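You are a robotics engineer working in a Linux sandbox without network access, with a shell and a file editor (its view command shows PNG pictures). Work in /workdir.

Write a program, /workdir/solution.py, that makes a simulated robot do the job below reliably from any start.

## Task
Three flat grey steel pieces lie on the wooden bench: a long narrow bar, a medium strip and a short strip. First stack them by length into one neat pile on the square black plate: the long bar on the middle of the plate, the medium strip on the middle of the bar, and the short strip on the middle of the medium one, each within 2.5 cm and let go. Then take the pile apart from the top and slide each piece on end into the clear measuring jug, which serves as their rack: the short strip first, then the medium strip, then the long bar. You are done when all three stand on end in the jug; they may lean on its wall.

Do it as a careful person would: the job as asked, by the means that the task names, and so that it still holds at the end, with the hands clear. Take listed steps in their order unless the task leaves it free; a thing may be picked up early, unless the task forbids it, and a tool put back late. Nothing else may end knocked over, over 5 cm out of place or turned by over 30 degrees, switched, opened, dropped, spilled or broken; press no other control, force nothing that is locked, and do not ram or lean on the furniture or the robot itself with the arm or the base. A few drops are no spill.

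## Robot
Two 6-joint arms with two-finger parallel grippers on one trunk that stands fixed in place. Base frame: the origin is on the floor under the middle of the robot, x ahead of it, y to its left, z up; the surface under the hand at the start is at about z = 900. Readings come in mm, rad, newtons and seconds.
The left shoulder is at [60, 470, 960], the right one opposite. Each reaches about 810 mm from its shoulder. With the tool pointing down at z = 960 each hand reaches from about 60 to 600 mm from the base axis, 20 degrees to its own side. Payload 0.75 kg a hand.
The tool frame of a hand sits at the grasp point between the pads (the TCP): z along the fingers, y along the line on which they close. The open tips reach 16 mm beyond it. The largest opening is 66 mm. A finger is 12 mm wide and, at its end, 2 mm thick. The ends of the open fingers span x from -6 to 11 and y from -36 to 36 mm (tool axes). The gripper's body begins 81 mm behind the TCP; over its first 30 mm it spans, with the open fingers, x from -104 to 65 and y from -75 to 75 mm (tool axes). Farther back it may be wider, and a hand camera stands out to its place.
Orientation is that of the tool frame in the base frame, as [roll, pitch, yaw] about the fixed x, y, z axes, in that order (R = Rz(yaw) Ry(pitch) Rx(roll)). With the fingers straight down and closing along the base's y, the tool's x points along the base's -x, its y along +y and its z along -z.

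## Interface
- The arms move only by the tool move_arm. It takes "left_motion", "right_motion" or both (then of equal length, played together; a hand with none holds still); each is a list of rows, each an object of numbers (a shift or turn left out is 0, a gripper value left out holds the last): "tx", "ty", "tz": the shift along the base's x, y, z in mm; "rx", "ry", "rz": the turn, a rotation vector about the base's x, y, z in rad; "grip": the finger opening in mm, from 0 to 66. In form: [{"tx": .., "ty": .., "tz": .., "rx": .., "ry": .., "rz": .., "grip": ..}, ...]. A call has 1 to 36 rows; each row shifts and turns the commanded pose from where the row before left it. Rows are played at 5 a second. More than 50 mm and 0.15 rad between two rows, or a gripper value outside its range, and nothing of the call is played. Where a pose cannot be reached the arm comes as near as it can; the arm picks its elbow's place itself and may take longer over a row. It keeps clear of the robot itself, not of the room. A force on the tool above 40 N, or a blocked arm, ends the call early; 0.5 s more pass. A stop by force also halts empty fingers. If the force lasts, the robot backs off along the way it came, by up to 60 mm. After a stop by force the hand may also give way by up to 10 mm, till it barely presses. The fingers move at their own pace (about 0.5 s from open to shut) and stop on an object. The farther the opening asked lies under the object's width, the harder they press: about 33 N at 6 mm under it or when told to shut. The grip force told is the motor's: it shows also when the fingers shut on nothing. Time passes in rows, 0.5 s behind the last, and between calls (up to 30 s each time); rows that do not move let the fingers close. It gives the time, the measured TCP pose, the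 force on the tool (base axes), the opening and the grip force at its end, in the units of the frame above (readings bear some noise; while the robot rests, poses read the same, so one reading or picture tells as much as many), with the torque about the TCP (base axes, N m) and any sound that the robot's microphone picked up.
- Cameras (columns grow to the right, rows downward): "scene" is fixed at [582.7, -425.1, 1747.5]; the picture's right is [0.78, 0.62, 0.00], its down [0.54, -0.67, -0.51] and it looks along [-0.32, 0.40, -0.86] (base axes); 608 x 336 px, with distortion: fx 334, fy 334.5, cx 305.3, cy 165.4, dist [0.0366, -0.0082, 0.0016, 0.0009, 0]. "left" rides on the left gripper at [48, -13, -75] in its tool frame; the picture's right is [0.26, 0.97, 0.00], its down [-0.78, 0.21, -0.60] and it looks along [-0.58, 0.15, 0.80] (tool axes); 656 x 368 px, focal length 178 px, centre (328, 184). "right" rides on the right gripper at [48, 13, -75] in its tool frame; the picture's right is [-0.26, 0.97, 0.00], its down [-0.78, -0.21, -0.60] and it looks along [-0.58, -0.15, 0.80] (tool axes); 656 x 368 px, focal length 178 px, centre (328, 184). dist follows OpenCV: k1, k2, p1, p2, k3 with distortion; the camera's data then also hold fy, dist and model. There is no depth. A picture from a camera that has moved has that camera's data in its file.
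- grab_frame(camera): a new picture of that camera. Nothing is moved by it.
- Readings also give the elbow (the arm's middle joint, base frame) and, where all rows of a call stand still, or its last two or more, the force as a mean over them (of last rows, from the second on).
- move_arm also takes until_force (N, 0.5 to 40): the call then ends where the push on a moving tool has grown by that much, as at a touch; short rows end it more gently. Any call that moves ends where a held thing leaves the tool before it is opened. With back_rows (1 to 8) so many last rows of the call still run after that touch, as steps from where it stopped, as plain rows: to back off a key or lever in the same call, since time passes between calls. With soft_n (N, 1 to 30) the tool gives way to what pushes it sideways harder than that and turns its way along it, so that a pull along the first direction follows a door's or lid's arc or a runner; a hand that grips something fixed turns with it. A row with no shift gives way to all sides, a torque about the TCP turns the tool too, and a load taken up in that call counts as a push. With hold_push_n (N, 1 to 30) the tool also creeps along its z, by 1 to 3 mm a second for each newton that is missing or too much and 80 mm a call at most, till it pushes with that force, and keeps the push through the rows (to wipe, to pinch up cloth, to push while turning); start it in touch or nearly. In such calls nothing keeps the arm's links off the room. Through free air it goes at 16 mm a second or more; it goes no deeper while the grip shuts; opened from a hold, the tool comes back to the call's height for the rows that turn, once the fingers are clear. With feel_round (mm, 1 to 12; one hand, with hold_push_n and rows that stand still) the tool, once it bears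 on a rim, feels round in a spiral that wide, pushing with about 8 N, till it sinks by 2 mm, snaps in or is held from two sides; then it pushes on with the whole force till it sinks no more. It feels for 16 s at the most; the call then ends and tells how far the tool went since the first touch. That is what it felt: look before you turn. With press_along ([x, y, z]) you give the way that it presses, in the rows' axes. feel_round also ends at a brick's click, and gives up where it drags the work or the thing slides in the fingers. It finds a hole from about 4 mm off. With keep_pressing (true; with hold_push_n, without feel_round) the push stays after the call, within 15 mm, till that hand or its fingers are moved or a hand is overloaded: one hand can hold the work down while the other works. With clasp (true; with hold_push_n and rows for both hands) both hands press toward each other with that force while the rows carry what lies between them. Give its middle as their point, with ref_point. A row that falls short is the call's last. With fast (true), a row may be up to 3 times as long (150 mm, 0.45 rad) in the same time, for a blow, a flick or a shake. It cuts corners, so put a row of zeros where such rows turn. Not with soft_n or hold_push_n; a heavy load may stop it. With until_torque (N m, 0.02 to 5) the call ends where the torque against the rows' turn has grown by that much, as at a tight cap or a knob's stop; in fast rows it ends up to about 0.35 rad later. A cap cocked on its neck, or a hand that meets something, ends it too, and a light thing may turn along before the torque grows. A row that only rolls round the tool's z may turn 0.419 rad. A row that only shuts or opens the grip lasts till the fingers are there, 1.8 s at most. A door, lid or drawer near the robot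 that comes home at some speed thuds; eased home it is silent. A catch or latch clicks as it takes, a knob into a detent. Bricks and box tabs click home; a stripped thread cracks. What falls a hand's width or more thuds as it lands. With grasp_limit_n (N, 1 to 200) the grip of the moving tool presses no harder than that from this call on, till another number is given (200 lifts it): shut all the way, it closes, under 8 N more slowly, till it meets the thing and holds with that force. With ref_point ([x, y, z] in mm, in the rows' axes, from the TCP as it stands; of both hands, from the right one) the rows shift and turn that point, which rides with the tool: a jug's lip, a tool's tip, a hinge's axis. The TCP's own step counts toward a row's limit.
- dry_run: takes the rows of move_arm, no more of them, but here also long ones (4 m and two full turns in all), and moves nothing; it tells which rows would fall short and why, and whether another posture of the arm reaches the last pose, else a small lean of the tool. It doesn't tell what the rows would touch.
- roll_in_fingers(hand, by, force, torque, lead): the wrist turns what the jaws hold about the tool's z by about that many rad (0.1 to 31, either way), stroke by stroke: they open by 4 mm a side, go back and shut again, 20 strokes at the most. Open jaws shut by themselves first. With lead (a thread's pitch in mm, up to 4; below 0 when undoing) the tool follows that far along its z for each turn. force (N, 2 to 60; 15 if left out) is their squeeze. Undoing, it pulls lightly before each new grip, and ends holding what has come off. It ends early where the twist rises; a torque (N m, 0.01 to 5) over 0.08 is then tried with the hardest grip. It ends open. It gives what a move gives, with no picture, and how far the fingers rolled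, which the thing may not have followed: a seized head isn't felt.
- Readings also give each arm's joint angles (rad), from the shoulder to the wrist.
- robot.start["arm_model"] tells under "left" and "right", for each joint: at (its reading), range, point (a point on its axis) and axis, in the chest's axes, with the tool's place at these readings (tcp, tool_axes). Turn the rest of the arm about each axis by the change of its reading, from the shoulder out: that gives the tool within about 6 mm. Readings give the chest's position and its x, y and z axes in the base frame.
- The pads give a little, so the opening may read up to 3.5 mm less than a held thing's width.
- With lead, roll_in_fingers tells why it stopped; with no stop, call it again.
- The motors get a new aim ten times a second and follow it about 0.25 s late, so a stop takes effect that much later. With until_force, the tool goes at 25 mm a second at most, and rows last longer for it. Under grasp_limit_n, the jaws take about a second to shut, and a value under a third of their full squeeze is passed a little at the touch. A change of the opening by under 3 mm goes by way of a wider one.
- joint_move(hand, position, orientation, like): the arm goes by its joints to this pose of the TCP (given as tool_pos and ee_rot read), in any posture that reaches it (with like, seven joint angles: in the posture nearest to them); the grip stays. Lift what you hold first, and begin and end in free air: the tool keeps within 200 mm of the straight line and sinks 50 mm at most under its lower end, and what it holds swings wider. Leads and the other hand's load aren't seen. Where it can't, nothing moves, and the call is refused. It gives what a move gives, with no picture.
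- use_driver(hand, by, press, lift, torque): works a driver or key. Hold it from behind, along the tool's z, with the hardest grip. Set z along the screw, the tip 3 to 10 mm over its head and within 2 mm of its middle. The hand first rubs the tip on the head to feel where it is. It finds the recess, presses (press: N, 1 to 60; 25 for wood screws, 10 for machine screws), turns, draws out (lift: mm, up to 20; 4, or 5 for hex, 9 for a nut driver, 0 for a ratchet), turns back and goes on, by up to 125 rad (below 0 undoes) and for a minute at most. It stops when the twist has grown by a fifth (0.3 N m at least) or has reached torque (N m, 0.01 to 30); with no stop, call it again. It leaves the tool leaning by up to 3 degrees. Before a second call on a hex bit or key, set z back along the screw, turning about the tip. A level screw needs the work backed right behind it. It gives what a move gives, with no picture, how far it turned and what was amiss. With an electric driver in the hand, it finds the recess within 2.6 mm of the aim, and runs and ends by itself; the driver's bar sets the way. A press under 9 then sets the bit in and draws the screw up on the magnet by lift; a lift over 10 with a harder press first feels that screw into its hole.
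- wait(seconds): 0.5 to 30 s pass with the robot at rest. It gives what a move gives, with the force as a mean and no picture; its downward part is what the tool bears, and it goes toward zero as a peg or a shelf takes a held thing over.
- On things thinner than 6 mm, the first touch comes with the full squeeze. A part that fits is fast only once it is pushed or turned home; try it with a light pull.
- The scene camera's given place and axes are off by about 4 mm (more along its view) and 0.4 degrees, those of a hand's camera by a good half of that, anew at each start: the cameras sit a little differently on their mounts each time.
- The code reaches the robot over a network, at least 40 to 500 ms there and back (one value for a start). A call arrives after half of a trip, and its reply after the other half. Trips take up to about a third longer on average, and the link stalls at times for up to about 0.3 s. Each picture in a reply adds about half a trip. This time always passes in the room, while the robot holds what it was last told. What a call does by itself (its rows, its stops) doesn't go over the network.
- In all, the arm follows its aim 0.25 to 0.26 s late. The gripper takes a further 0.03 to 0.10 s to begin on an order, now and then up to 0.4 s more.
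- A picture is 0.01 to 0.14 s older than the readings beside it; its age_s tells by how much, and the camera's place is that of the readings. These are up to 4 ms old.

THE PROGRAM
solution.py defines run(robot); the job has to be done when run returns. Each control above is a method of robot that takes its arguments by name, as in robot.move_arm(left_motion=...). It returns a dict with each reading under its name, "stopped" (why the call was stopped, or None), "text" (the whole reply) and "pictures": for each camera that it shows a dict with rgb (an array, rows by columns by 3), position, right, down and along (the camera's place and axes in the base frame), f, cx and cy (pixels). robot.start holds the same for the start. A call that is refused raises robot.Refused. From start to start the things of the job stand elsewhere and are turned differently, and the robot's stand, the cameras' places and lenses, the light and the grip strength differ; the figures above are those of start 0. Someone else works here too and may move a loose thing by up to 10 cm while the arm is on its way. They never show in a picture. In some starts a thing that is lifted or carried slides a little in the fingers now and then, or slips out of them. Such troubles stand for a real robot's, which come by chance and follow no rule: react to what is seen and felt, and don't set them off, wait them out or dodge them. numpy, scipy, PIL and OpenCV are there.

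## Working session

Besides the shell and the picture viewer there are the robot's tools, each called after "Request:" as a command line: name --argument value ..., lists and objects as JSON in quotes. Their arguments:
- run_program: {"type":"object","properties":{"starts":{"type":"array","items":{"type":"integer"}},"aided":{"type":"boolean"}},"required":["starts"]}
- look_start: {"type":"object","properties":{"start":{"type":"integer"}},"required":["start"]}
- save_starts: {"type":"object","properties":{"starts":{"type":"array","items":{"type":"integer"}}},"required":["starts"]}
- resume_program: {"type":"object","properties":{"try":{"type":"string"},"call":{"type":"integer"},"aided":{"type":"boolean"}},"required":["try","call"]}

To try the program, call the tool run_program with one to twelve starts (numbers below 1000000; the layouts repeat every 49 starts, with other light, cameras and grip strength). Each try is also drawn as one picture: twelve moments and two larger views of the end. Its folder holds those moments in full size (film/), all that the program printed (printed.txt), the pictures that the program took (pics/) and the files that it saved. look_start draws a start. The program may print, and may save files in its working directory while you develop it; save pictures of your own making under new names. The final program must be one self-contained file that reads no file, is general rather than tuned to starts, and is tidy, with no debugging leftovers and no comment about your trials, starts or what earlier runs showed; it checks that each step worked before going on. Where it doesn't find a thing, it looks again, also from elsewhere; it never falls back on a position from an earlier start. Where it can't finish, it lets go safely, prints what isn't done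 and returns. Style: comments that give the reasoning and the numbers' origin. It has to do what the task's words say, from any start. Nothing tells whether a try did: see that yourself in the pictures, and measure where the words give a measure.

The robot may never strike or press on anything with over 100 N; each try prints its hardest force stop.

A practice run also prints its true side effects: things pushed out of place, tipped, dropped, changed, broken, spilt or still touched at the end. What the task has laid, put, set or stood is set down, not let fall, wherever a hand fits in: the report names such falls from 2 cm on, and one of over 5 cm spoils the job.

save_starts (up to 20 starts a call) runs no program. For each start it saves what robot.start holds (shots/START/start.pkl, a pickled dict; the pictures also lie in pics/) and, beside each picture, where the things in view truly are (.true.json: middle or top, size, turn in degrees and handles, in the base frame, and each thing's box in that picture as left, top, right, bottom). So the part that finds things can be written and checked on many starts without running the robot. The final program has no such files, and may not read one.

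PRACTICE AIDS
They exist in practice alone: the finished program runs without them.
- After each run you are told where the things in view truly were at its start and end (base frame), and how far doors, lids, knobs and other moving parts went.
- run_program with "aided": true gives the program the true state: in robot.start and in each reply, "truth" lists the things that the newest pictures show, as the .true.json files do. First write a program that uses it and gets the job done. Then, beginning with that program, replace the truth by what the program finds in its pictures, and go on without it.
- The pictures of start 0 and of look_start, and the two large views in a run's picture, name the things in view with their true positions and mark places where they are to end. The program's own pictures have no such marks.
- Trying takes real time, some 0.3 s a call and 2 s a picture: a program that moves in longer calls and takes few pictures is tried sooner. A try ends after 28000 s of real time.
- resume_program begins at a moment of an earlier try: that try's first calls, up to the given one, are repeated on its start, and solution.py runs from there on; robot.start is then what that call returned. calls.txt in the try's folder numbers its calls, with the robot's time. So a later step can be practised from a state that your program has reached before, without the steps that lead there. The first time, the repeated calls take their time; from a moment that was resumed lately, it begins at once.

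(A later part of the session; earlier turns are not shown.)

```bash
cd /workdir; cat src/p2.py | tail -n +381
```

```text
        """A first guess of the state that brings the known outlines onto the picture's edges.

        It tries a grid over the three ways in which the outlines are least certain to lie.
        """
        blind = self.blind(picture, None)
        outlines = [self.outline(picture, name) for name in self.lying]
        if not outlines:
            return self.state
        views = [self.view(picture, o, self.state) for o in outlines]
        pixels, normals = np.concatenate([v[0].mean(1) for v in views]), np.concatenate([v[1] for v in views])
        shown = sample(blind, pixels) < 0.2
        if shown.sum() < 6:
            return self.state
        values, vectors = np.linalg.eigh(self.covariance)
        root = vectors * np.sqrt(np.maximum(values, 0))
        rates = self.sensitivity(picture, outlines, self.state)[shown] @ root
        _, sizes, ways = np.linalg.svd(rates.reshape(-1, len(root)) / np.sqrt(shown.sum()), full_matrices=False)
        steps = np.stack(grid(*[np.linspace(-3, 3, 1 + 2 * int(min(s + 0.7, 13))) if s > 0.3 else [0]
                                for s in sizes[:3]]), -1)
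        tried = pixels[shown] + np.einsum("nij,kj->kni", rates @ ways[:3].T, steps)
        inner, outer = tried - 2.5 * normals[shown], tried + 2.5 * normals[shown]
        contrast = picture.grey_edge(sample(picture.rgb, inner), sample(picture.rgb, outer))
        contrast = np.where(sample(blind, inner) + sample(blind, outer) < 0.2, contrast, 0.3)
        best = np.argmax(contrast.sum(1) - 0.3 * (steps ** 2).sum(1))
        return self.state + root @ (steps[best] @ ways[:3])

    def refine(self, picture, state):
        """Fit the estimate to the picture's edges, beginning at `state`.

        Returns the things that the picture shows where they are thought to be.
        """
        outlines = [self.outline(picture, name) for name in self.lying]
        if picture.source != "scene" and picture.opening > OPEN - 3:
            outlines.append(self.fingertips(picture))
        covariance = self.covariance
        for reach in (8, 5, 3, 2):
            used, offsets, normals, groups, chosen, confirmed = [], [], [], [], [], set()
            for outline in outlines:
                pixels, normal = self.view(picture, outline, state)
                blind = self.blind(picture, outline.name, state) if outline.name else picture.blind(None, [], 0)
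                offset, strength, shown = picture.snap(pixels, normal, reach, outline.contrast, blind)
                shown &= length(pixels[:, -1] - pixels[:, 0]) > 1.5
                good = shown & (strength > 0.45)
                if good.sum() >= max(shown.sum() / 2, 3):
                    if self.confirms(outline, shown, good):
                        confirmed.add(outline.name)
                    used.append(outline)
                    chosen.append(good)
                    offsets.append(offset)
                    normals.append(normal)
                    groups.append(100 * len(used) + outline.edge * (outline.name != JUG))
            if not used:
                break
            good = np.concatenate(chosen)
            offsets, normals, groups = (np.concatenate(v)[good] for v in (offsets, normals, groups))
            H = np.einsum("ni,nij->nj", normals, self.sensitivity(picture, used, state)[good])
            innovation = offsets + H @ (state - self.state)
            # A stretch is good to half a pixel, and those of one edge share as much again.
            # Those that the fit leaves far off count for less.
            shared = H @ self.covariance @ H.T + 0.4 ** 2 * (groups[:, None] == groups)
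            left = offsets * 0.5
            for _ in range(4):
                inverse = np.linalg.inv(shared + np.diag(0.5 ** 2 * (1 + (left / (0.25 * reach)) ** 2) ** 2))
                gain = self.covariance @ H.T @ inverse
                state = self.state + gain @ innovation
                left = innovation - H @ (state - self.state)
            covariance = self.covariance - gain @ H @ self.covariance
        if used:
            self.state, self.covariance = state, (covariance + covariance.T) / 2
        return confirmed

    def confirms(self, outline, shown, good):
        """Whether enough of a thing's edges were found to rule out that it has been shifted."""
        if outline.name in (JUG, None):
            return good.sum() >= max(0.7 * shown.sum(), 9)
        found = np.bincount(outline.edge, good) > 0.6 * np.bincount(outline.edge, shown)
        if outline.name == PLATE or self.lying_on(outline.name):  # mostly hidden, so a corner has to do
            return found[::2].any() and found[1::2].any() and good.sum() >= 0.8 * shown.sum()
        return found.sum() >= 3

    def feel(self, side, height):
        """Learn from a touch that the fingertips are at this height, within a millimetre."""
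        def tips(state):
            return tip_height(self.true_pose(side, self.readings[side], state))

        H = np.array([tips(self.state + 1e-4 * e) - tips(self.state) for e in np.eye(len(self.state))]) / 1e-4
        gain = self.covariance @ H / (H @ self.covariance @ H + 1.0)
        self.state = self.state + gain * (height - tips(self.state))
        self.covariance = self.covariance - np.outer(gain, H @ self.covariance)

    # -- searching

    def search_flat(self, picture, name, area, height, prefer=None):
        """The best place for a flat thing whose top is at `height`, with its score.

        The picture is warped to a view from above, in which each side of the rectangle is scored
        by the share of it that is an edge. A side that is hidden scores a little, so a whole
        rectangle gets 1, one with a hidden end about 0.7 and one with a wrong end under 0.5.
        """
        camera, middle = self.camera(picture), np.array([area[0] + area[1], area[2] + area[3]]) / 2
        grain = length(camera[:3, 3] - [*middle, height]) / picture.focal[0]
        cell, skip = (2.0, 1) if grain < 1.2 else (2.0, 2) if grain < 2 else (3.0, 3)
        half = np.array(SIZE[name][:2]) / 2 / cell
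        count = int(np.hypot(area[1] - area[0], area[3] - area[2]) / cell + 2 * half[0]) + 8
        steps = (np.arange(count) - (count - 1) / 2) * cell
        points = np.stack(np.meshgrid(steps + middle[0], steps + middle[1], [height]), -1)[:, :, 0]
        pixels = picture.pixels(camera, points)
        rgb, shown = sample(picture.rgb, pixels), sample(self.blind(picture, name), pixels) < 0.2
        allowed = (np.abs(points[..., :2] - middle) <= [(area[1] - area[0]) / 2, (area[3] - area[2]) / 2]).all(-1)
        # Toward the bench's edges and its back, a grey rectangle is likelier to be part of something else.
        remote = np.maximum(np.abs(points[..., 0] - 480) - 190, np.abs(points[..., 1]) - 450)
        bonus = np.where(allowed, -0.15 * np.clip(remote / 40, 0, 1), -9.0)
        for other in self.flat_things([name, *self.lying_on(name)]):
            if name != PLATE and self.lying[other][0] + SIZE[other][2] > height - SIZE[name][2] + 3:
                bonus -= 9 * (self.gap(other, points) < 0)
        if prefer is not None:
            bonus -= 0.1 * np.minimum(length(points[..., :2] - prefer[:2]) / 15, 1)
        plan = np.dstack([picture.grey(rgb), shade(rgb), shown, bonus]).astype(np.float32)

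        def score(yaw):
            warp = cv2.getRotationMatrix2D(((count - 1) / 2,) * 2, float(yaw / DEG), 1)
            grey, light, seen, extra = cv2.split(cv2.warpAffine(plan, warp, (count, count), borderValue=(0, 0, 0, -9)))
            sides, views = [], []
            for axis, reach, span in ((1, half[0], half[1]), (0, half[1], half[0])):
                (a, b), (light_a, light_b), (seen_a, seen_b) = (
                    (np.roll(v, skip, axis), np.roll(v, -skip - 1, axis)) for v in (grey, light, seen))
                both = (seen_a * seen_b > 0.9).astype(np.float32)
                step = a * b * 0.8 * np.minimum(np.abs(light_a - light_b) / 0.25, 1)
                box = (1, int(2 * span) - 2 | 1) if axis else (int(2 * span) - 2 | 1, 1)
                view = cv2.blur(both, box)
                for sign in (1, -1):
                    move = -int(round(sign * reach - 0.5))
                    views.append(np.roll(view, move, axis))
                    sides.append(np.roll(cv2.blur((sign * (a - b) + step) * both, box), move, axis)
                                 + 0.45 * (1 - views[-1]))
            inside = cv2.blur(np.where(seen > 0.9, grey, 0.8), [int(2 * h) - 2 * skip | 1 for h in half])
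            total = 0.125 * sum(sides) + 0.5 * np.minimum.reduce(sides) - (1 - inside) + extra
            row, column = np.unravel_index(np.argmax(total), total.shape)
            xy = middle + turn(2, yaw)[:2, :2] @ [steps[column], steps[row]]
            return float(total[row, column]), (xy[0], xy[1], yaw)

        first = 0 if prefer is None else prefer[2]
        best = max(score(first + a * DEG) for a in range(0, 90 if name == PLATE else 180, 4))
        return max(score(best[1][2] + a * DEG) for a in (-2, -1, 0, 1, 2))

    def search_jug(self, picture, area):
        """The best place for the jug, scored like a flat thing by the outline of its water."""
        camera, blind = self.camera(picture), self.blind(picture, JUG)

        def score(x, y):
            axes = np.stack([x, y, 0 * x], -1)
            taken = self.ground(axes, margin=FOOT_RADIUS - 15) > BENCH
            points, out = water_outline(camera[:3, 3] - axes, 24)
            inner, outer = (picture.pixels(camera, axes[:, None] + points + 5 * s * out) for s in (-1, 1))
            shown = sample(blind, inner) + sample(blind, outer) < 0.2
            inside = sample(picture.rgb, inner)
            edge = picture.water_edge(inside, sample(picture.rgb, outer))
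            # Against a grey background the water has no outline, and wood is no water.
            shown &= picture.grey(sample(picture.rgb, picture.pixels(camera, axes[:, None] + points + 14 * out))) < 0.95
            edge = np.where(shown, edge - (picture.grey(inside) < 0.15), 0.25)
            total = edge.mean(1) - taken
            best = np.argmax(total)
            return float(total[best]), (x[best], y[best], 0.0)

        _, (x, y, _) = score(*grid(np.arange(area[0], area[1], 5), np.arange(area[2], area[3], 5)))
        return score(*grid(x + np.arange(-5, 6), y + np.arange(-5, 6)))

    def vote_handle(self, picture):
        """Add this picture's evidence on the handle: a band that is greyer than both its sides."""
        camera, axis = self.camera(picture), self.frame(JUG)[:3, 3]
        points = axis + heading(BEARINGS)[:, None] * HANDLE[:, :1] + UP * HANDLE[:, 1:2]
        pixels = picture.pixels(camera, points)
        along = np.gradient(pixels, axis=1)
        normals = along[..., ::-1] * [-1, 1] / (length(along)[..., None] + 1e-9)
        # The handle is a flat strap, some 8 mm thick.
        wide = picture.pixels(camera, points + heading(BEARINGS + np.pi / 2)[:, None] * HANDLE[:, 2:]) - pixels
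        scale = picture.focal[0] / length(points - camera[:3, 3])
        reach = (np.abs((wide * normals).sum(-1)) + 7 * scale + 1)[..., None] * normals
        glass = carry(self.frame(JUG), np.concatenate([ring(jug_radius(z), z) for z in (BENCH, JUG_RIM)]))
        blind = np.maximum(self.blind(picture, JUG), picture.blind(camera, [glass], 0))
        probes = np.stack([pixels, pixels - reach, pixels + reach])
        smooth = cv2.GaussianBlur(picture.rgb, (0, 0), 0.8)
        middle, left, right = tint(sample(smooth, probes))
        shown = (sample(blind, probes).max(0) < 0.2) & (np.minimum(left, right) > picture.wood - 0.25)
        # Wood grain alone makes up to 0.02 of tint.
        self.handle_votes += (shown * np.clip((np.minimum(left, right) - middle - 0.02) / 0.04, -0.5, 1.5)).sum(1)

    def handle_bearings(self):
        """Which bearings the handle may have, as far as the pictures tell."""
        return self.handle_votes > self.handle_votes.max() - 5

    def relocate(self, picture, name):
        """Search the picture for a thing: around its place if it has one, else on the whole bench.

        Returns the score and the place.
        """
        def around(place, reach):
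            return place[0] - reach, place[0] + reach, place[1] - reach, place[1] + reach

        known, place = name in self.lying, self.place(name)
        # Someone may have moved it by 10 cm, and one that has slipped may have toppled farther.
        area = around(place, 115 if known else 170) if place.any() else AREA
        if name == JUG:
            return self.search_jug(picture, area)
        if name == PLATE:
            return self.search_flat(picture, name, area, BENCH + SIZE[name][2] / 2, place if known else None)
        tops = {other: self.lying[other][0] + SIZE[other][2] for other in self.flat_things([name])}
        if known:  # it may have been pushed off what it lay on
            level = self.lying[name][0]
            searches = [(area, level)] + [(area, top) for top in (BENCH, *tops.values()) if top < level - 2]
        else:  # or have fallen onto another
            searches = [(area, BENCH)] + [(around(place, 100), top) for other, top in tops.items()
                                          if self.gap(other, place) < 70]
        best = (-np.inf,)
        for area, level in searches:
            if best[0] < SURE:
                best = max(best, self.search_flat(picture, name, area, level + SIZE[name][2], place if known else None))
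        return best

    def moved_to(self, name, place):
        """Take note that a thing lies elsewhere; what lay on it is taken to have gone along."""
        old = self.place(name)
        riders = self.lying_on(name)
        turned = wrap(place[2] - old[2], np.pi / 2 if name == PLATE else np.pi)
        for thing in [name] + riders:
            self.lying.pop(thing, None)
        self.put(name, place, 15.0)
        if name == PLATE:
            self.lying = {PLATE: self.lying[PLATE], **self.lying}
        for rider in riders:
            self.put(rider, np.array(place) * [1, 1, 0] + turn(2, turned) @ (self.place(rider) - old * [1, 1, 0]) + UP * turned)
        if name == JUG and length((old - place)[:2]) > 20:
            self.handle_votes[:] = 0

    def study(self, picture, wanted):
        """Learn from a picture, search it for the wanted things, and return those that it shows."""
        self.prepare(picture)
        before, kept = (self.state.copy(), self.covariance.copy()), True
        confirmed = self.refine(picture, self.align(picture))
        # What lies under a piece that has stayed has stayed too.
        seen = {name for name in wanted if confirmed.intersection([name, *self.lying_on(name)])}
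        for name in [name for name in wanted if name not in seen]:
            score, place = self.relocate(picture, name)
            step = self.place(name) - place
            stayed = (name in self.lying and length(step[:2]) < 10
                      and abs(wrap(step[2], np.pi / 2 if name == PLATE else np.pi)) < 5 * DEG)
            if stayed and score > LIKELY:
                seen.add(name)
            elif score > (SURE if name != JUG else LIKELY + 0.1):
                if kept:  # the fit so far has used a wrong place
                    self.state, self.covariance = before
                    kept = False
                self.moved_to(name, place)
                seen.add(name)
        if not kept:
            confirmed = self.refine(picture, self.align(picture))
        if JUG in confirmed and self.handle_bearings().sum() > 5:
            self.vote_handle(picture)
        return seen

    def gauge(self, picture, held, swings):
        """How a piece hangs in the fingers, or None if the picture does not show it."""
        name, picture.held = held.name, None
        camera, blind = np.linalg.inv(self.tool(picture)) @ self.camera(picture), self.blind(picture, None)
        # The hand's camera sees the underside's long edges, and both edges of the end it holds.
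        under, over = (rectangle(name, [z * SIZE[name][2] / 2] * 4) for z in (-1, 1))
        outline = Outline(name, [under[1], under[3], under[2], over[2]], picture.any_edge, 12)
        swing, ahead, above = grid(swings, held.ahead + np.arange(-10, 25, 1.5), np.arange(-7.5, 4, 1.5))
        frames = Held(name, swing, ahead, above).frame
        middles = outline.points.mean(1)
        inner, outer = (picture.pixels(camera, carry(frames, middles + 1.5 * s * outline.outward)) for s in (-1, 1))
        contrast = picture.any_edge(sample(picture.rgb, inner), sample(picture.rgb, outer))
        best = np.argmax(np.where(sample(blind, inner) + sample(blind, outer) < 0.2, contrast, 0.4).sum(1))

        def view(v):
            return outline.seen(picture, camera, nudged(Held(name, *v[:3]).frame, [0, v[3], 0, v[4], 0, v[5]]))

        spread = np.array([0.3, 10, 3, 1, 0.02, 0.02])
        fit = prior = np.array([swing[best], ahead[best], above[best], 0, 0, 0])
        for reach in (4, 3, 2):
            pixels, normals = view(fit)
            offsets, strength, shown = picture.snap(pixels, normals, reach, outline.contrast, blind)
            good = shown & (strength > 0.45) & (outline.edge != 2)
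            goal = pixels.mean(1) + offsets[:, None] * normals
            fit = least_squares(lambda v: np.r_[((view(v)[0].mean(1) - goal) * normals).sum(1)[good] / 0.5, (v - prior) / spread],
                                fit, x_scale=spread, loss="soft_l1").x
        sides = [(good & (outline.edge == k)).sum() for k in (0, 1)]
        return Held(name, *fit[:3]) if min(sides) >= 2 and good.sum() > 0.5 * (shown & (outline.edge != 2)).sum() else None
```

View /workdir/runs/020_start38/film.png

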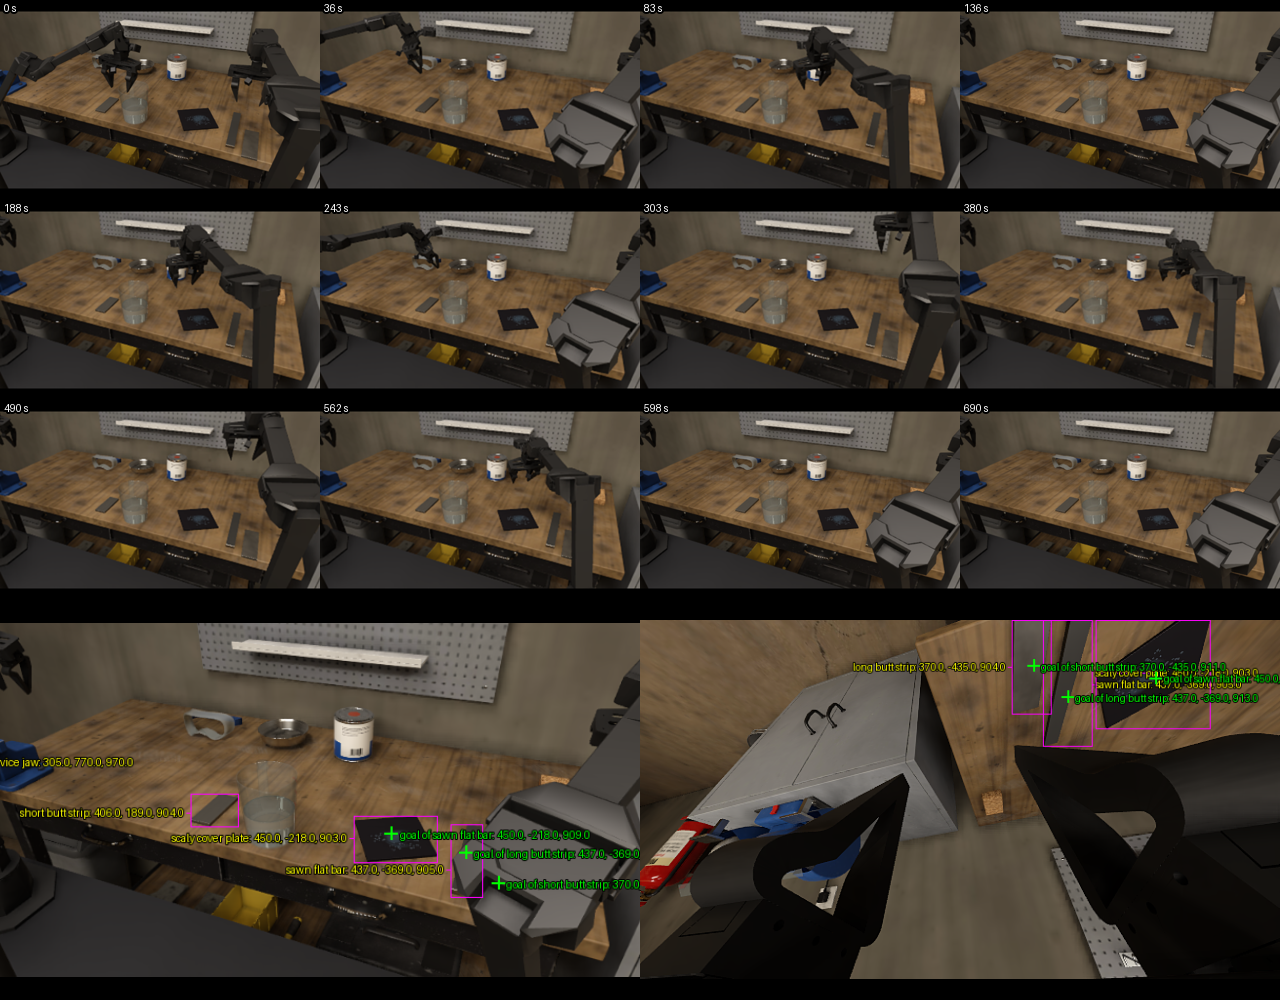

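```bash
cd /workdir; cat lk.py; cat t17.py; cat src/devhook.py; python lk.py runs/020_start38 0 1 9 10 -r; cut -c1-150 runs/020_start38/log.txt | grep look | head -50
```

```text
"""replay logged looks: python lk.py run idx...  (-r: rerun study; -p plain)"""
import sys,pickle,time
exec(open('t1.py').read().split("if __name__")[0]);exec(open('src/p3.py').read())
def world_of(L,snap):
    w=World({h:Arm(h,L['start']) for h in('left','right')});w.__dict__.update(pickle.loads(pickle.dumps(snap)));w.loads={k:held_of(v) for k,v in w.loads.items()};return w
def held_of(t): return None if t is None else Held(*t)
def pic_of(e): return Picture(e['source'],e['data'],e['opening'],held_of(e['held']))
if __name__=='__main__':
    a=[x for x in sys.argv[1:] if not x.startswith('-')];L=pickle.load(open(a[0]+'/log.pkl','rb'));ims=[]
    for i in map(int,a[1:]):
        e=L['looks'][i];pic=pic_of(e)
        if '-r' in sys.argv and e['kind']=='study':
            w=world_of(L,e['before']);print(i,w.study(pic,e['wanted']),errs(w,e['T']) if e['T'] else '')
        else: w=world_of(L,e.get('after',e['before']));w2=world_of(L,e['before']);w2.prepare(pic)
        im=pic.rgb[:,:,::-1].clip(0,255).astype(np.uint8).copy() if '-p' in sys.argv else show(w,pic)
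        cv2.putText(im,str(i),(5,18),0,.6,(0,255,255),2);ims.append(cv2.resize(im,(656,368)))
    cv2.imwrite('dev/a.png',mont(ims,3 if len(ims)>4 else 2))
import sys
sys.argv.append('-x');exec(open('lk.py').read().split("if __name__=='__main__':\n    a=")[0])
L=pickle.load(open('runs/'+sys.argv[1]+'/log.pkl','rb'));n={'m':MEDIUM,'s':SHORT,'b':BAR}[sys.argv[2]];ims=[]
for i in map(int,sys.argv[3:-1]):
    e=L['looks'][i];pic=pic_of(e);w=world_of(L,e['before']);w.lose(n,w.place(n));w.prepare(pic);w.refine(pic,w.align(pic))
    s,pl=w.relocate(pic,n);t=tplace(e['T'],n)+(w.place(PLATE)-tplace(e['T'],PLATE))*[1,1,0];d=np.array(pl)-t
    seen=w.study(pic,[n]);print(i,pic.source,'%.2f'%s,d[:2],'%.0f'%(wrap(d[2],np.pi)/DEG),seen,(w.place(n)-t)[:2],w.lying.get(n),e['T'][TN[n]]['foot_top_z'])
    ims.append(cv2.resize(show(w,pic),(656,368)))
cv2.imwrite('dev/a.png',mont(ims,3 if len(ims)>4 else 2))


# ---- practice logging (not part of the final file)
import pickle as _pk, time as _tm, traceback as _tb, copy as _cp
np.set_printoptions(precision=1, suppress=True, linewidth=220)
_TN={BAR:'sawn flat bar',MEDIUM:'long butt strip',SHORT:'short butt strip',PLATE:'scaly cover plate',JUG:'water jug'}
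_L=dict(calls=[],looks=[],lines=[],T={},clock=0.,job=None)
def _log(*a): _L['lines'].append(f"[{len(_L['calls']):3d} {_L['clock']:5.0f}] "+' '.join(str(x) for x in a))
def _tplace(n):
    t=_L['T'][_TN[n]];c=np.array(t['centre'],float);a=np.radians(t['yaw'])
    if n==JUG:c=c-14.5*heading(a)
    return np.array([c[0],c[1],a])
def _errs(w):
    return ' '.join(f"{n[:3]}{(lambda d:np.r_[d[:2],wrap(d[2],np.pi/(2 if n==PLATE else 1))/DEG*(n!=JUG)])(w.place(n)-_tplace(n))}" for n in w.lying if _TN[n] in _L['T'])
class _Robot:
    def __init__(s,r): s._r=r;s.start=r.start;s.Refused=r.Refused;s._note(r.start)
    def _note(s,rep):
        for t in rep.get('truth') or []: _L['T'][t['name']]=t
        _L['clock']=rep.get('clock',_L['clock'])
    def __getattr__(s,k):
        def f(**kw):
            rep=getattr(s._r,k)(**kw);s._note(rep)
            _L['calls'].append((k,kw,{a:b for a,b in rep.items() if a not in('pictures',)}))
            if rep.get('stopped'): _log('STOPPED',rep['stopped'][:90])
            return rep
        return f
def _snap(w):
    c=_cp.copy(w);c.loads={k:_hd(v) for k,v in w.loads.items()};return _pk.loads(_pk.dumps({k:v for k,v in c.__dict__.items() if k!='arms'}))
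def _hd(h): return None if h is None else (h.name,float(h.swing),float(h.ahead),float(h.above))
_pi=Picture.__init__
def _pinit(s,source,data,opening=OPEN,held=None): _pi(s,source,data,opening,held);s.data=dict(data)
Picture.__init__=_pinit
_st,_rl,_ga,_rf=World.study,World.relocate,World.gauge,World.refine
def _study(w,pic,wanted):
    e=dict(kind='study',source=pic.source,data=pic.data,opening=pic.opening,held=_hd(pic.held),wanted=list(wanted),before=_snap(w),T=dict(_L['T']),call=len(_L['calls']));_L['looks'].append(e)
    _L['sc']=[];_L['found']={};t0=_tm.process_time();c0=w.camera(pic);seen=_st(w,pic,wanted);e['after']=_snap(w)
    _log(f"  look#{len(_L['looks'])-1}",pic.source,'cam',(w.camera(pic)-c0)[:3,3],'conf',','.join(sorted((n or 'f')[:3] for n in _L['found'])),' '.join(_L['sc']),'seen',','.join(sorted(n[:3] for n in seen)),_errs(w),'H%d'%w.handle_bearings().sum(),'%.1fs'%(_tm.process_time()-t0))
    return seen
def _relocate(w,pic,n):
    r=_rl(w,pic,n);d=w.place(n)-r[1];_L['sc'].append(f"{n[:3]}={r[0]:.2f}"+(f"/{length(d[:2]):.0f}" if n in w.lying else ''));return r
def _refine(w,pic,st):
    f=_rf(w,pic,st);_L['found']=f;return f
def _gauge(w,pic,held,sw):
    _L['looks'].append(dict(kind='gauge',source=pic.source,data=pic.data,opening=pic.opening,held=_hd(held),before=_snap(w),T=dict(_L['T']),call=len(_L['calls'])))
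    h=_ga(w,pic,held,sw);T=w.tool(pic);t=_L['T'].get(_TN[held.name]);g=h or held
    _log(f"  gauge#{len(_L['looks'])-1} {'ok' if h else 'FAILED'} tilt {yaw_and_tilt(T)[1]/DEG:.0f} swing {held.swing/DEG:.0f}->{g.swing/DEG:.1f} ahead {held.ahead:.0f}->{g.ahead:.1f} above {g.above:.1f}",*(('true hang',round(90-t['tilt'],1),'err',(T@g.frame)[:3,3]-t['centre']) if t else ()))
    return h
World.study,World.relocate,World.gauge,World.refine=_study,_relocate,_gauge,_refine
def _short(x):
    if isinstance(x,Hand): return x.side
    if isinstance(x,np.ndarray) and x.shape==(4,4): return f"{np.round(x[:3,3])} yt{np.round(np.array(yaw_and_tilt(x))/DEG)}"
    if callable(x) or isinstance(x,np.ndarray) and x.size>4: return ''
    if isinstance(x,float): return f'{x:.2f}'
    return str(x)
def _wrap(cls,name,after=None):
    f=getattr(cls,name)
    def g(s,*a,**k):
        if after is None: _log(name,getattr(s,'side',''),*map(_short,a))
        r=f(s,*a,**k)
        if after: _log(after(s,a,r))
        return r
    setattr(cls,name,g)
for _n in('pick','put','stand_up','lay_down','slide_in','check_rack','drag','take_stock','let_go','free_hands'): _wrap(Job,_n)
def _true(s):
    t=s.held and _L['T'].get(_TN[s.held.name]);return f" held err {(s.pose@s.held.frame)[:3,3]-t['centre']} tilt {t['tilt']} z {t['foot_top_z']}" if t else ''
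_wrap(Hand,'travel',lambda s,a,r:f"  travel {s.side} {_short(a[0])} off {(s.pose-a[0])[:3,3]} room {s.planner.room(s.side,s.pose,s.width,s.held):.0f} el {s.angles[2]/DEG:.0f}"+_true(s))
_wrap(Hand,'lower',lambda s,a,r:f"  lower -> {r if r is None else round(r,1)} off {(s.pose-a[0](0.))[:3,3]} el {s.angles[2]/DEG:.0f}"+_true(s))
_wrap(Hand,'grip',lambda s,a,r:f"  grip {a} -> {s.width}"+_true(s))
_wrap(Planner,'relay',lambda s,a,r:f"  relay? {a[0]} {[_short(x) for x in r[:4]]}")
_wrap(Job,'choose_racking',lambda s,a,r:f"racking {r[0]} {r[1]/DEG:.0f}")
_run=run
def run(robot):
    import builtins
    global print
    def print(*a): builtins.print(f"[{_L['clock']:.0f}]",*a);_log('PRINT',*a)
    t0=_tm.process_time()
    try: _run(_Robot(robot))
    except Exception: print(_tb.format_exc())
    finally:
        if _L['T']: builtins.print('END',*[(n[:3],_L['T'][_TN[n]]['tilt'],_L['T'][_TN[n]]['foot_top_z'][0],int(length((np.array(_L['T'][_TN[n]]['centre'])-_tplace(JUG))[:2]))) for n in PIECES])
        builtins.print('calls',len(_L['calls']),'looks',len(_L['looks']),'cpu %.0f'%(_tm.process_time()-t0))
        open('log.txt','w').write('\n'.join(_L['lines'])+'\n')
        _pk.dump(dict(start={k:v for k,v in robot.start.items()},calls=_L['calls'],looks=_L['looks']),open('log.pkl','wb'))
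0 {'short strip', 'jug', 'plate'} pla[ 2.4 -2.  -0.3] sho[-8.  -3.4 -0.2] jug[ 2.3  0.9 -0. ]
1 set() pla[ 3.4 -1.6 -0.4] sho[-6.9 -2.6 -0.2] jug[ 3.5  1.7 -0. ]
9 set() pla[ 0.7  1.  -0.2] sho[-7.8  1.2  0.5] jug[ 0.7  3.9 -0. ]
10 set() pla[ 0.8  0.9 -0.2] sho[-7.7  1.1  0.5] jug[ 0.8  3.8 -0. ]
[  8    15]   look#0 scene cam [-1.4 -0.5  0.8] conf jug,pla,sho pla=0.98 sho=0.99 med=0.55 lon=0.70 jug=0.94 seen jug,pla,sho pla[ 2.4 -2.  -0.3] sho
[  9    15]   look#1 scene cam [-0.4 -0.2 -0. ] conf jug,pla,sho med=0.55 lon=0.67 seen  pla[ 3.4 -1.6 -0.4] sho[-6.9 -2.6 -0.2] jug[ 3.5  1.7 -0. ] H
[ 13    31]   look#2 left cam [  5.1   8.2 -10.9] conf f,jug,sho med=0.37 lon=0.39 seen  pla[ 2.1 -2.  -0.3] sho[-8.5 -3.4  0.6] jug[ 1.6  0.8 -0. ] H
[ 17    39]   look#3 left cam [-0.5 -0.6  1.8] conf f,pla med=0.35 lon=0.34 seen  pla[ 1.7 -1.6 -0.2] sho[-9.3 -2.8  0.7] jug[ 0.9  1.1 -0. ] H8 8.0s
[ 21    52]   look#4 left cam [ 0.1 -2.2  3.6] conf f med=0.30 lon=0.47 seen  pla[ 0.3  0.1 -0.2] sho[-9.  -0.4  0.6] jug[ 0.4  3.  -0. ] H8 2.7s
[ 25    59]   look#5 left cam [ 0.9  1.  -0.6] conf f,pla med=0.39 lon=0.40 seen  pla[ 0.7  0.2 -0.2] sho[-8.4  0.2  0.6] jug[ 0.7  3.3 -0. ] H8 2.8s
[ 29    68]   look#6 left cam [0.7 0.  2.1] conf f,pla,sho med=0.42 lon=0.46 seen  pla[ 0.8  0.5 -0.2] sho[-7.6  0.9  0.5] jug[ 0.9  3.6 -0. ] H8 2.7s
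[ 36    82]   look#7 right cam [-0.9 -0.8  4.2] conf f,jug,pla med=0.36 lon=0.41 seen  pla[-0.   0.5 -0.2] sho[-8.1  0.9  0.4] jug[ 0.3  3.6 -0. ] H8 
[ 40    95]   look#8 right cam [-0.1  0.  -0.1] conf f med=0.25 lon=0.27 seen  pla[-0.   0.5 -0.2] sho[-8.1  0.9  0.4] jug[ 0.3  3.6 -0. ] H8 9.8s
[ 44   110]   look#9 right cam [-0.7 -2.4 -0.6] conf f,pla med=0.53 lon=0.54 seen  pla[ 0.7  1.  -0.2] sho[-7.8  1.2  0.5] jug[ 0.7  3.9 -0. ] H8 3.0s
[ 48   117]   look#10 right cam [-0.1  1.2 -0.3] conf f,pla med=0.43 lon=0.53 seen  pla[ 0.8  0.9 -0.2] sho[-7.7  1.1  0.5] jug[ 0.8  3.8 -0. ] H8 2.7
[ 52   125]   look#11 right cam [-2.2  0.3  1.5] conf f,jug,pla med=0.39 lon=0.67 seen  pla[ 1.2  1.  -0.2] sho[-7.4  1.4  0.5] jug[ 1.2  4.  -0. ] H8
[ 58   136]   look#12 scene cam [-0.1 -0.2 -0.3] conf jug,lon,pla,sho med=0.56 lon=0.73 seen jug,lon,pla,sho pla[ 1.   1.  -0.3] sho[-7.6  1.3  0.5] j
[ 59   136]   look#13 scene cam [-0.1 -0.1 -0.2] conf jug,lon,pla,sho med=0.50 seen  pla[ 1.   1.  -0.3] sho[-7.8  1.3  0.5] jug[ 1.3  4.1 -0. ] lon[-
[ 63   147]   look#14 left cam [-0.4  2.4  0.3] conf f,jug,sho med=0.36 seen  pla[ 1.1  0.9 -0.3] sho[-7.1  1.8  0.4] jug[ 1.6  4.1 -0. ] lon[-3.4 -1.
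[ 67   154]   look#15 left cam [-0.  -0.5  0. ] conf f,pla med=0.35 seen  pla[ 1.1  1.  -0.3] sho[-7.1  1.9  0.4] jug[ 1.5  4.1 -0. ] lon[-3.4 -1.1 -0
[ 71   162]   look#16 left cam [ 0.1 -2.   1.2] conf f med=0.30 seen  pla[ 1.   1.2 -0.3] sho[-7.1  2.2  0.4] jug[ 1.5  4.3 -0. ] lon[-3.5 -0.9 -0.1] 
[ 75   168]   look#17 left cam [ 0.7  1.1 -0.9] conf f,lon,pla med=0.39 seen  pla[ 1.   1.2 -0.3] sho[-7.   2.3  0.4] jug[ 1.4  4.4 -0. ] lon[-3.5 -0.
[ 79   175]   look#18 left cam [0.1 0.4 0.5] conf f,pla,sho med=0.43 seen  pla[ 1.   1.2 -0.3] sho[-6.9  2.4  0.4] jug[ 1.5  4.4 -0. ] lon[-3.5 -0.8 -
[ 86   189]   look#19 right cam [ 0.7  0.5 -0.2] conf f,jug,lon,pla med=0.35 seen  pla[ 0.6  1.1 -0.4] sho[-7.1  2.2  0.3] jug[ 1.2  4.2 -0. ] lon[-3.
[ 90   197]   look#20 right cam [-0.1 -0.1 -0.1] conf f med=0.25 seen  pla[ 0.6  1.1 -0.4] sho[-7.1  2.2  0.3] jug[ 1.2  4.2 -0. ] lon[-3.9 -0.5 -0. ]
[ 94   206]   look#21 right cam [-0.3 -1.2  0.3] conf f,lon,pla med=0.48 seen  pla[ 0.6  1.  -0.3] sho[-7.3  2.   0.4] jug[ 1.1  4.1 -0. ] lon[-3.8 -0
[ 98   212]   look#22 right cam [-0.6  0.7 -0.3] conf f,lon,pla med=0.41 seen  pla[ 0.4  1.  -0.3] sho[-7.3  1.9  0.3] jug[ 1.   4.1 -0. ] lon[-3.8 -0
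[102   218]   look#23 right cam [-0.5  0.1  0.1] conf f,jug,lon,pla med=0.40 seen  pla[ 0.4  1.  -0.4] sho[-7.4  2.   0.3] jug[ 1.   4.1 -0. ] lon[-3.
[108   228]   look#24 scene cam [-0.1 -0.  -0.2] conf jug,lon,pla,sho med=0.50 seen jug,lon,pla,sho pla[ 0.5  1.  -0.4] sho[-7.4  2.   0.3] jug[ 1.1  
[109   228]   look#25 scene cam [-0.   0.  -0.2] conf jug,lon,pla,sho med=0.50 seen  pla[ 0.5  1.  -0.4] sho[-7.5  2.   0.4] jug[ 1.2  4.2 -0. ] lon[-
[113   238]   look#26 left cam [-0.3  1.7 -0.1] conf f,jug,sho med=0.36 seen  pla[ 0.6  1.  -0.4] sho[-7.2  2.3  0.3] jug[ 1.3  4.2 -0. ] lon[-3.2 -0.
[117   244]   look#27 left cam [ 0.1 -0.5 -0. ] conf f,pla med=0.33 seen  pla[ 0.6  1.  -0.4] sho[-7.1  2.3  0.3] jug[ 1.3  4.2 -0. ] lon[-3.2 -0.3 -0
[121   253]   look#28 left cam [-0.  -1.9  0.9] conf f med=0.31 seen  pla[ 0.5  1.1 -0.4] sho[-7.2  2.5  0.3] jug[ 1.3  4.3 -0. ] lon[-3.3 -0.1 -0.1] 
[125   258]   look#29 left cam [ 0.4  1.1 -0.7] conf f,lon,pla med=0.39 seen  pla[ 0.5  1.1 -0.4] sho[-7.2  2.5  0.3] jug[ 1.3  4.3 -0. ] lon[-3.3 -0.
[129   266]   look#30 left cam [0.1 0.4 0.2] conf f,pla,sho med=0.48 seen  pla[ 0.5  1.1 -0.4] sho[-7.1  2.6  0.3] jug[ 1.3  4.3 -0. ] lon[-3.3 -0.1 -
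[136   279]   look#31 right cam [ 1.   0.3 -0.1] conf f,jug,lon,pla med=0.35 seen  pla[ 0.4  1.1 -0.4] sho[-7.2  2.5  0.3] jug[ 1.1  4.2 -0. ] lon[-3.
[140   288]   look#32 right cam [-0.2 -0.1 -0.1] conf f med=0.25 seen  pla[ 0.4  1.1 -0.4] sho[-7.2  2.5  0.3] jug[ 1.1  4.2 -0. ] lon[-3.4 -0.1 -0.1]
[144   297]   look#33 right cam [-0.3 -0.5  0.1] conf f,lon,pla med=0.48 seen  pla[ 0.4  1.  -0.4] sho[-7.3  2.4  0.3] jug[ 1.1  4.2 -0. ] lon[-3.3 -0
[148   303]   look#34 right cam [-0.3  0.5 -0.2] conf f,lon,pla med=0.41 seen  pla[ 0.4  1.  -0.4] sho[-7.3  2.3  0.3] jug[ 1.1  4.1 -0. ] lon[-3.3 -0
[152   310]   look#35 right cam [-0.6 -0.5  0.2] conf f,jug,lon,pla med=0.39 seen  pla[ 0.4  1.  -0.4] sho[-7.4  2.4  0.3] jug[ 1.1  4.1 -0. ] lon[-3.
[158   320]   look#36 scene cam [-0.1 -0.  -0. ] conf jug,lon,pla,sho med=0.42 seen jug,lon,pla,sho pla[ 0.4  1.  -0.4] sho[-7.4  2.4  0.3] jug[ 1.2  
[159   320]   look#37 scene cam [-0. -0. -0.] conf jug,lon,pla,sho med=0.42 seen  pla[ 0.5  1.  -0.4] sho[-7.5  2.4  0.3] jug[ 1.2  4.1 -0. ] lon[-2.7
[163   329]   look#38 left cam [-0.8  1.4  0. ] conf f,jug,sho med=0.36 seen  pla[ 0.5  1.  -0.4] sho[-7.2  2.6  0.2] jug[ 1.3  4.1 -0. ] lon[-2.8 -0.
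[167   336]   look#39 left cam [ 0.4 -0.4 -0.4] conf f,pla med=0.33 seen  pla[ 0.5  1.  -0.4] sho[-7.2  2.6  0.2] jug[ 1.3  4.1 -0. ] lon[-2.8 -0.1 -0
[171   346]   look#40 left cam [ 0.  -1.6  1.3] conf f med=0.31 seen  pla[ 0.5  1.  -0.4] sho[-7.2  2.7  0.2] jug[ 1.3  4.2 -0. ] lon[-2.8 -0.1 -0.1] 
[175   351]   look#41 left cam [ 0.5  0.9 -0.8] conf f,lon,pla med=0.39 seen  pla[ 0.5  1.  -0.4] sho[-7.2  2.7  0.2] jug[ 1.3  4.2 -0. ] lon[-2.8 -0.
[179   358]   look#42 left cam [0.1 0.3 0.1] conf f,pla,sho med=0.41 seen  pla[ 0.5  1.  -0.4] sho[-7.2  2.8  0.2] jug[ 1.3  4.2 -0. ] lon[-2.8 -0.1 -
[186   372]   look#43 right cam [1.3 0.2 0.2] conf f,jug,lon,pla med=0.34 seen  pla[ 0.4  1.  -0.4] sho[-7.3  2.7  0.2] jug[ 1.2  4.2 -0. ] lon[-2.9 -
[190   380]   look#44 right cam [-0.4  0.  -0.2] conf f med=0.25 seen  pla[ 0.4  1.  -0.4] sho[-7.3  2.7  0.2] jug[ 1.2  4.2 -0. ] lon[-2.9 -0.  -0.1]
[194   389]   look#45 right cam [-0.4 -0.4 -0.1] conf f,lon,pla med=0.48 seen  pla[ 0.4  1.  -0.4] sho[-7.3  2.7  0.2] jug[ 1.2  4.1 -0. ] lon[-2.8 -0
[198   395]   look#46 right cam [-0.5  0.2 -0. ] conf f,lon,pla med=0.41 seen  pla[ 0.3  1.  -0.4] sho[-7.4  2.6  0.2] jug[ 1.2  4.1 -0. ] lon[-2.9  0
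[202   402]   look#47 right cam [-0.4  0.   0.1] conf f,jug,lon,pla med=0.39 seen  pla[ 0.3  1.  -0.4] sho[-7.4  2.6  0.2] jug[ 1.2  4.1 -0. ] lon[-2.
[208   412]   look#48 scene cam [-0.   0.  -0.1] conf jug,lon,pla,sho med=0.47 seen jug,lon,pla,sho pla[ 0.3  1.  -0.4] sho[-7.5  2.6  0.2] jug[ 1.2  
[209   412]   look#49 scene cam [-0.   0.1 -0.1] conf jug,lon,pla,sho med=0.47 seen  pla[ 0.4  0.9 -0.4] sho[-7.6  2.6  0.2] jug[ 1.2  4.1 -0. ] lon[-
```

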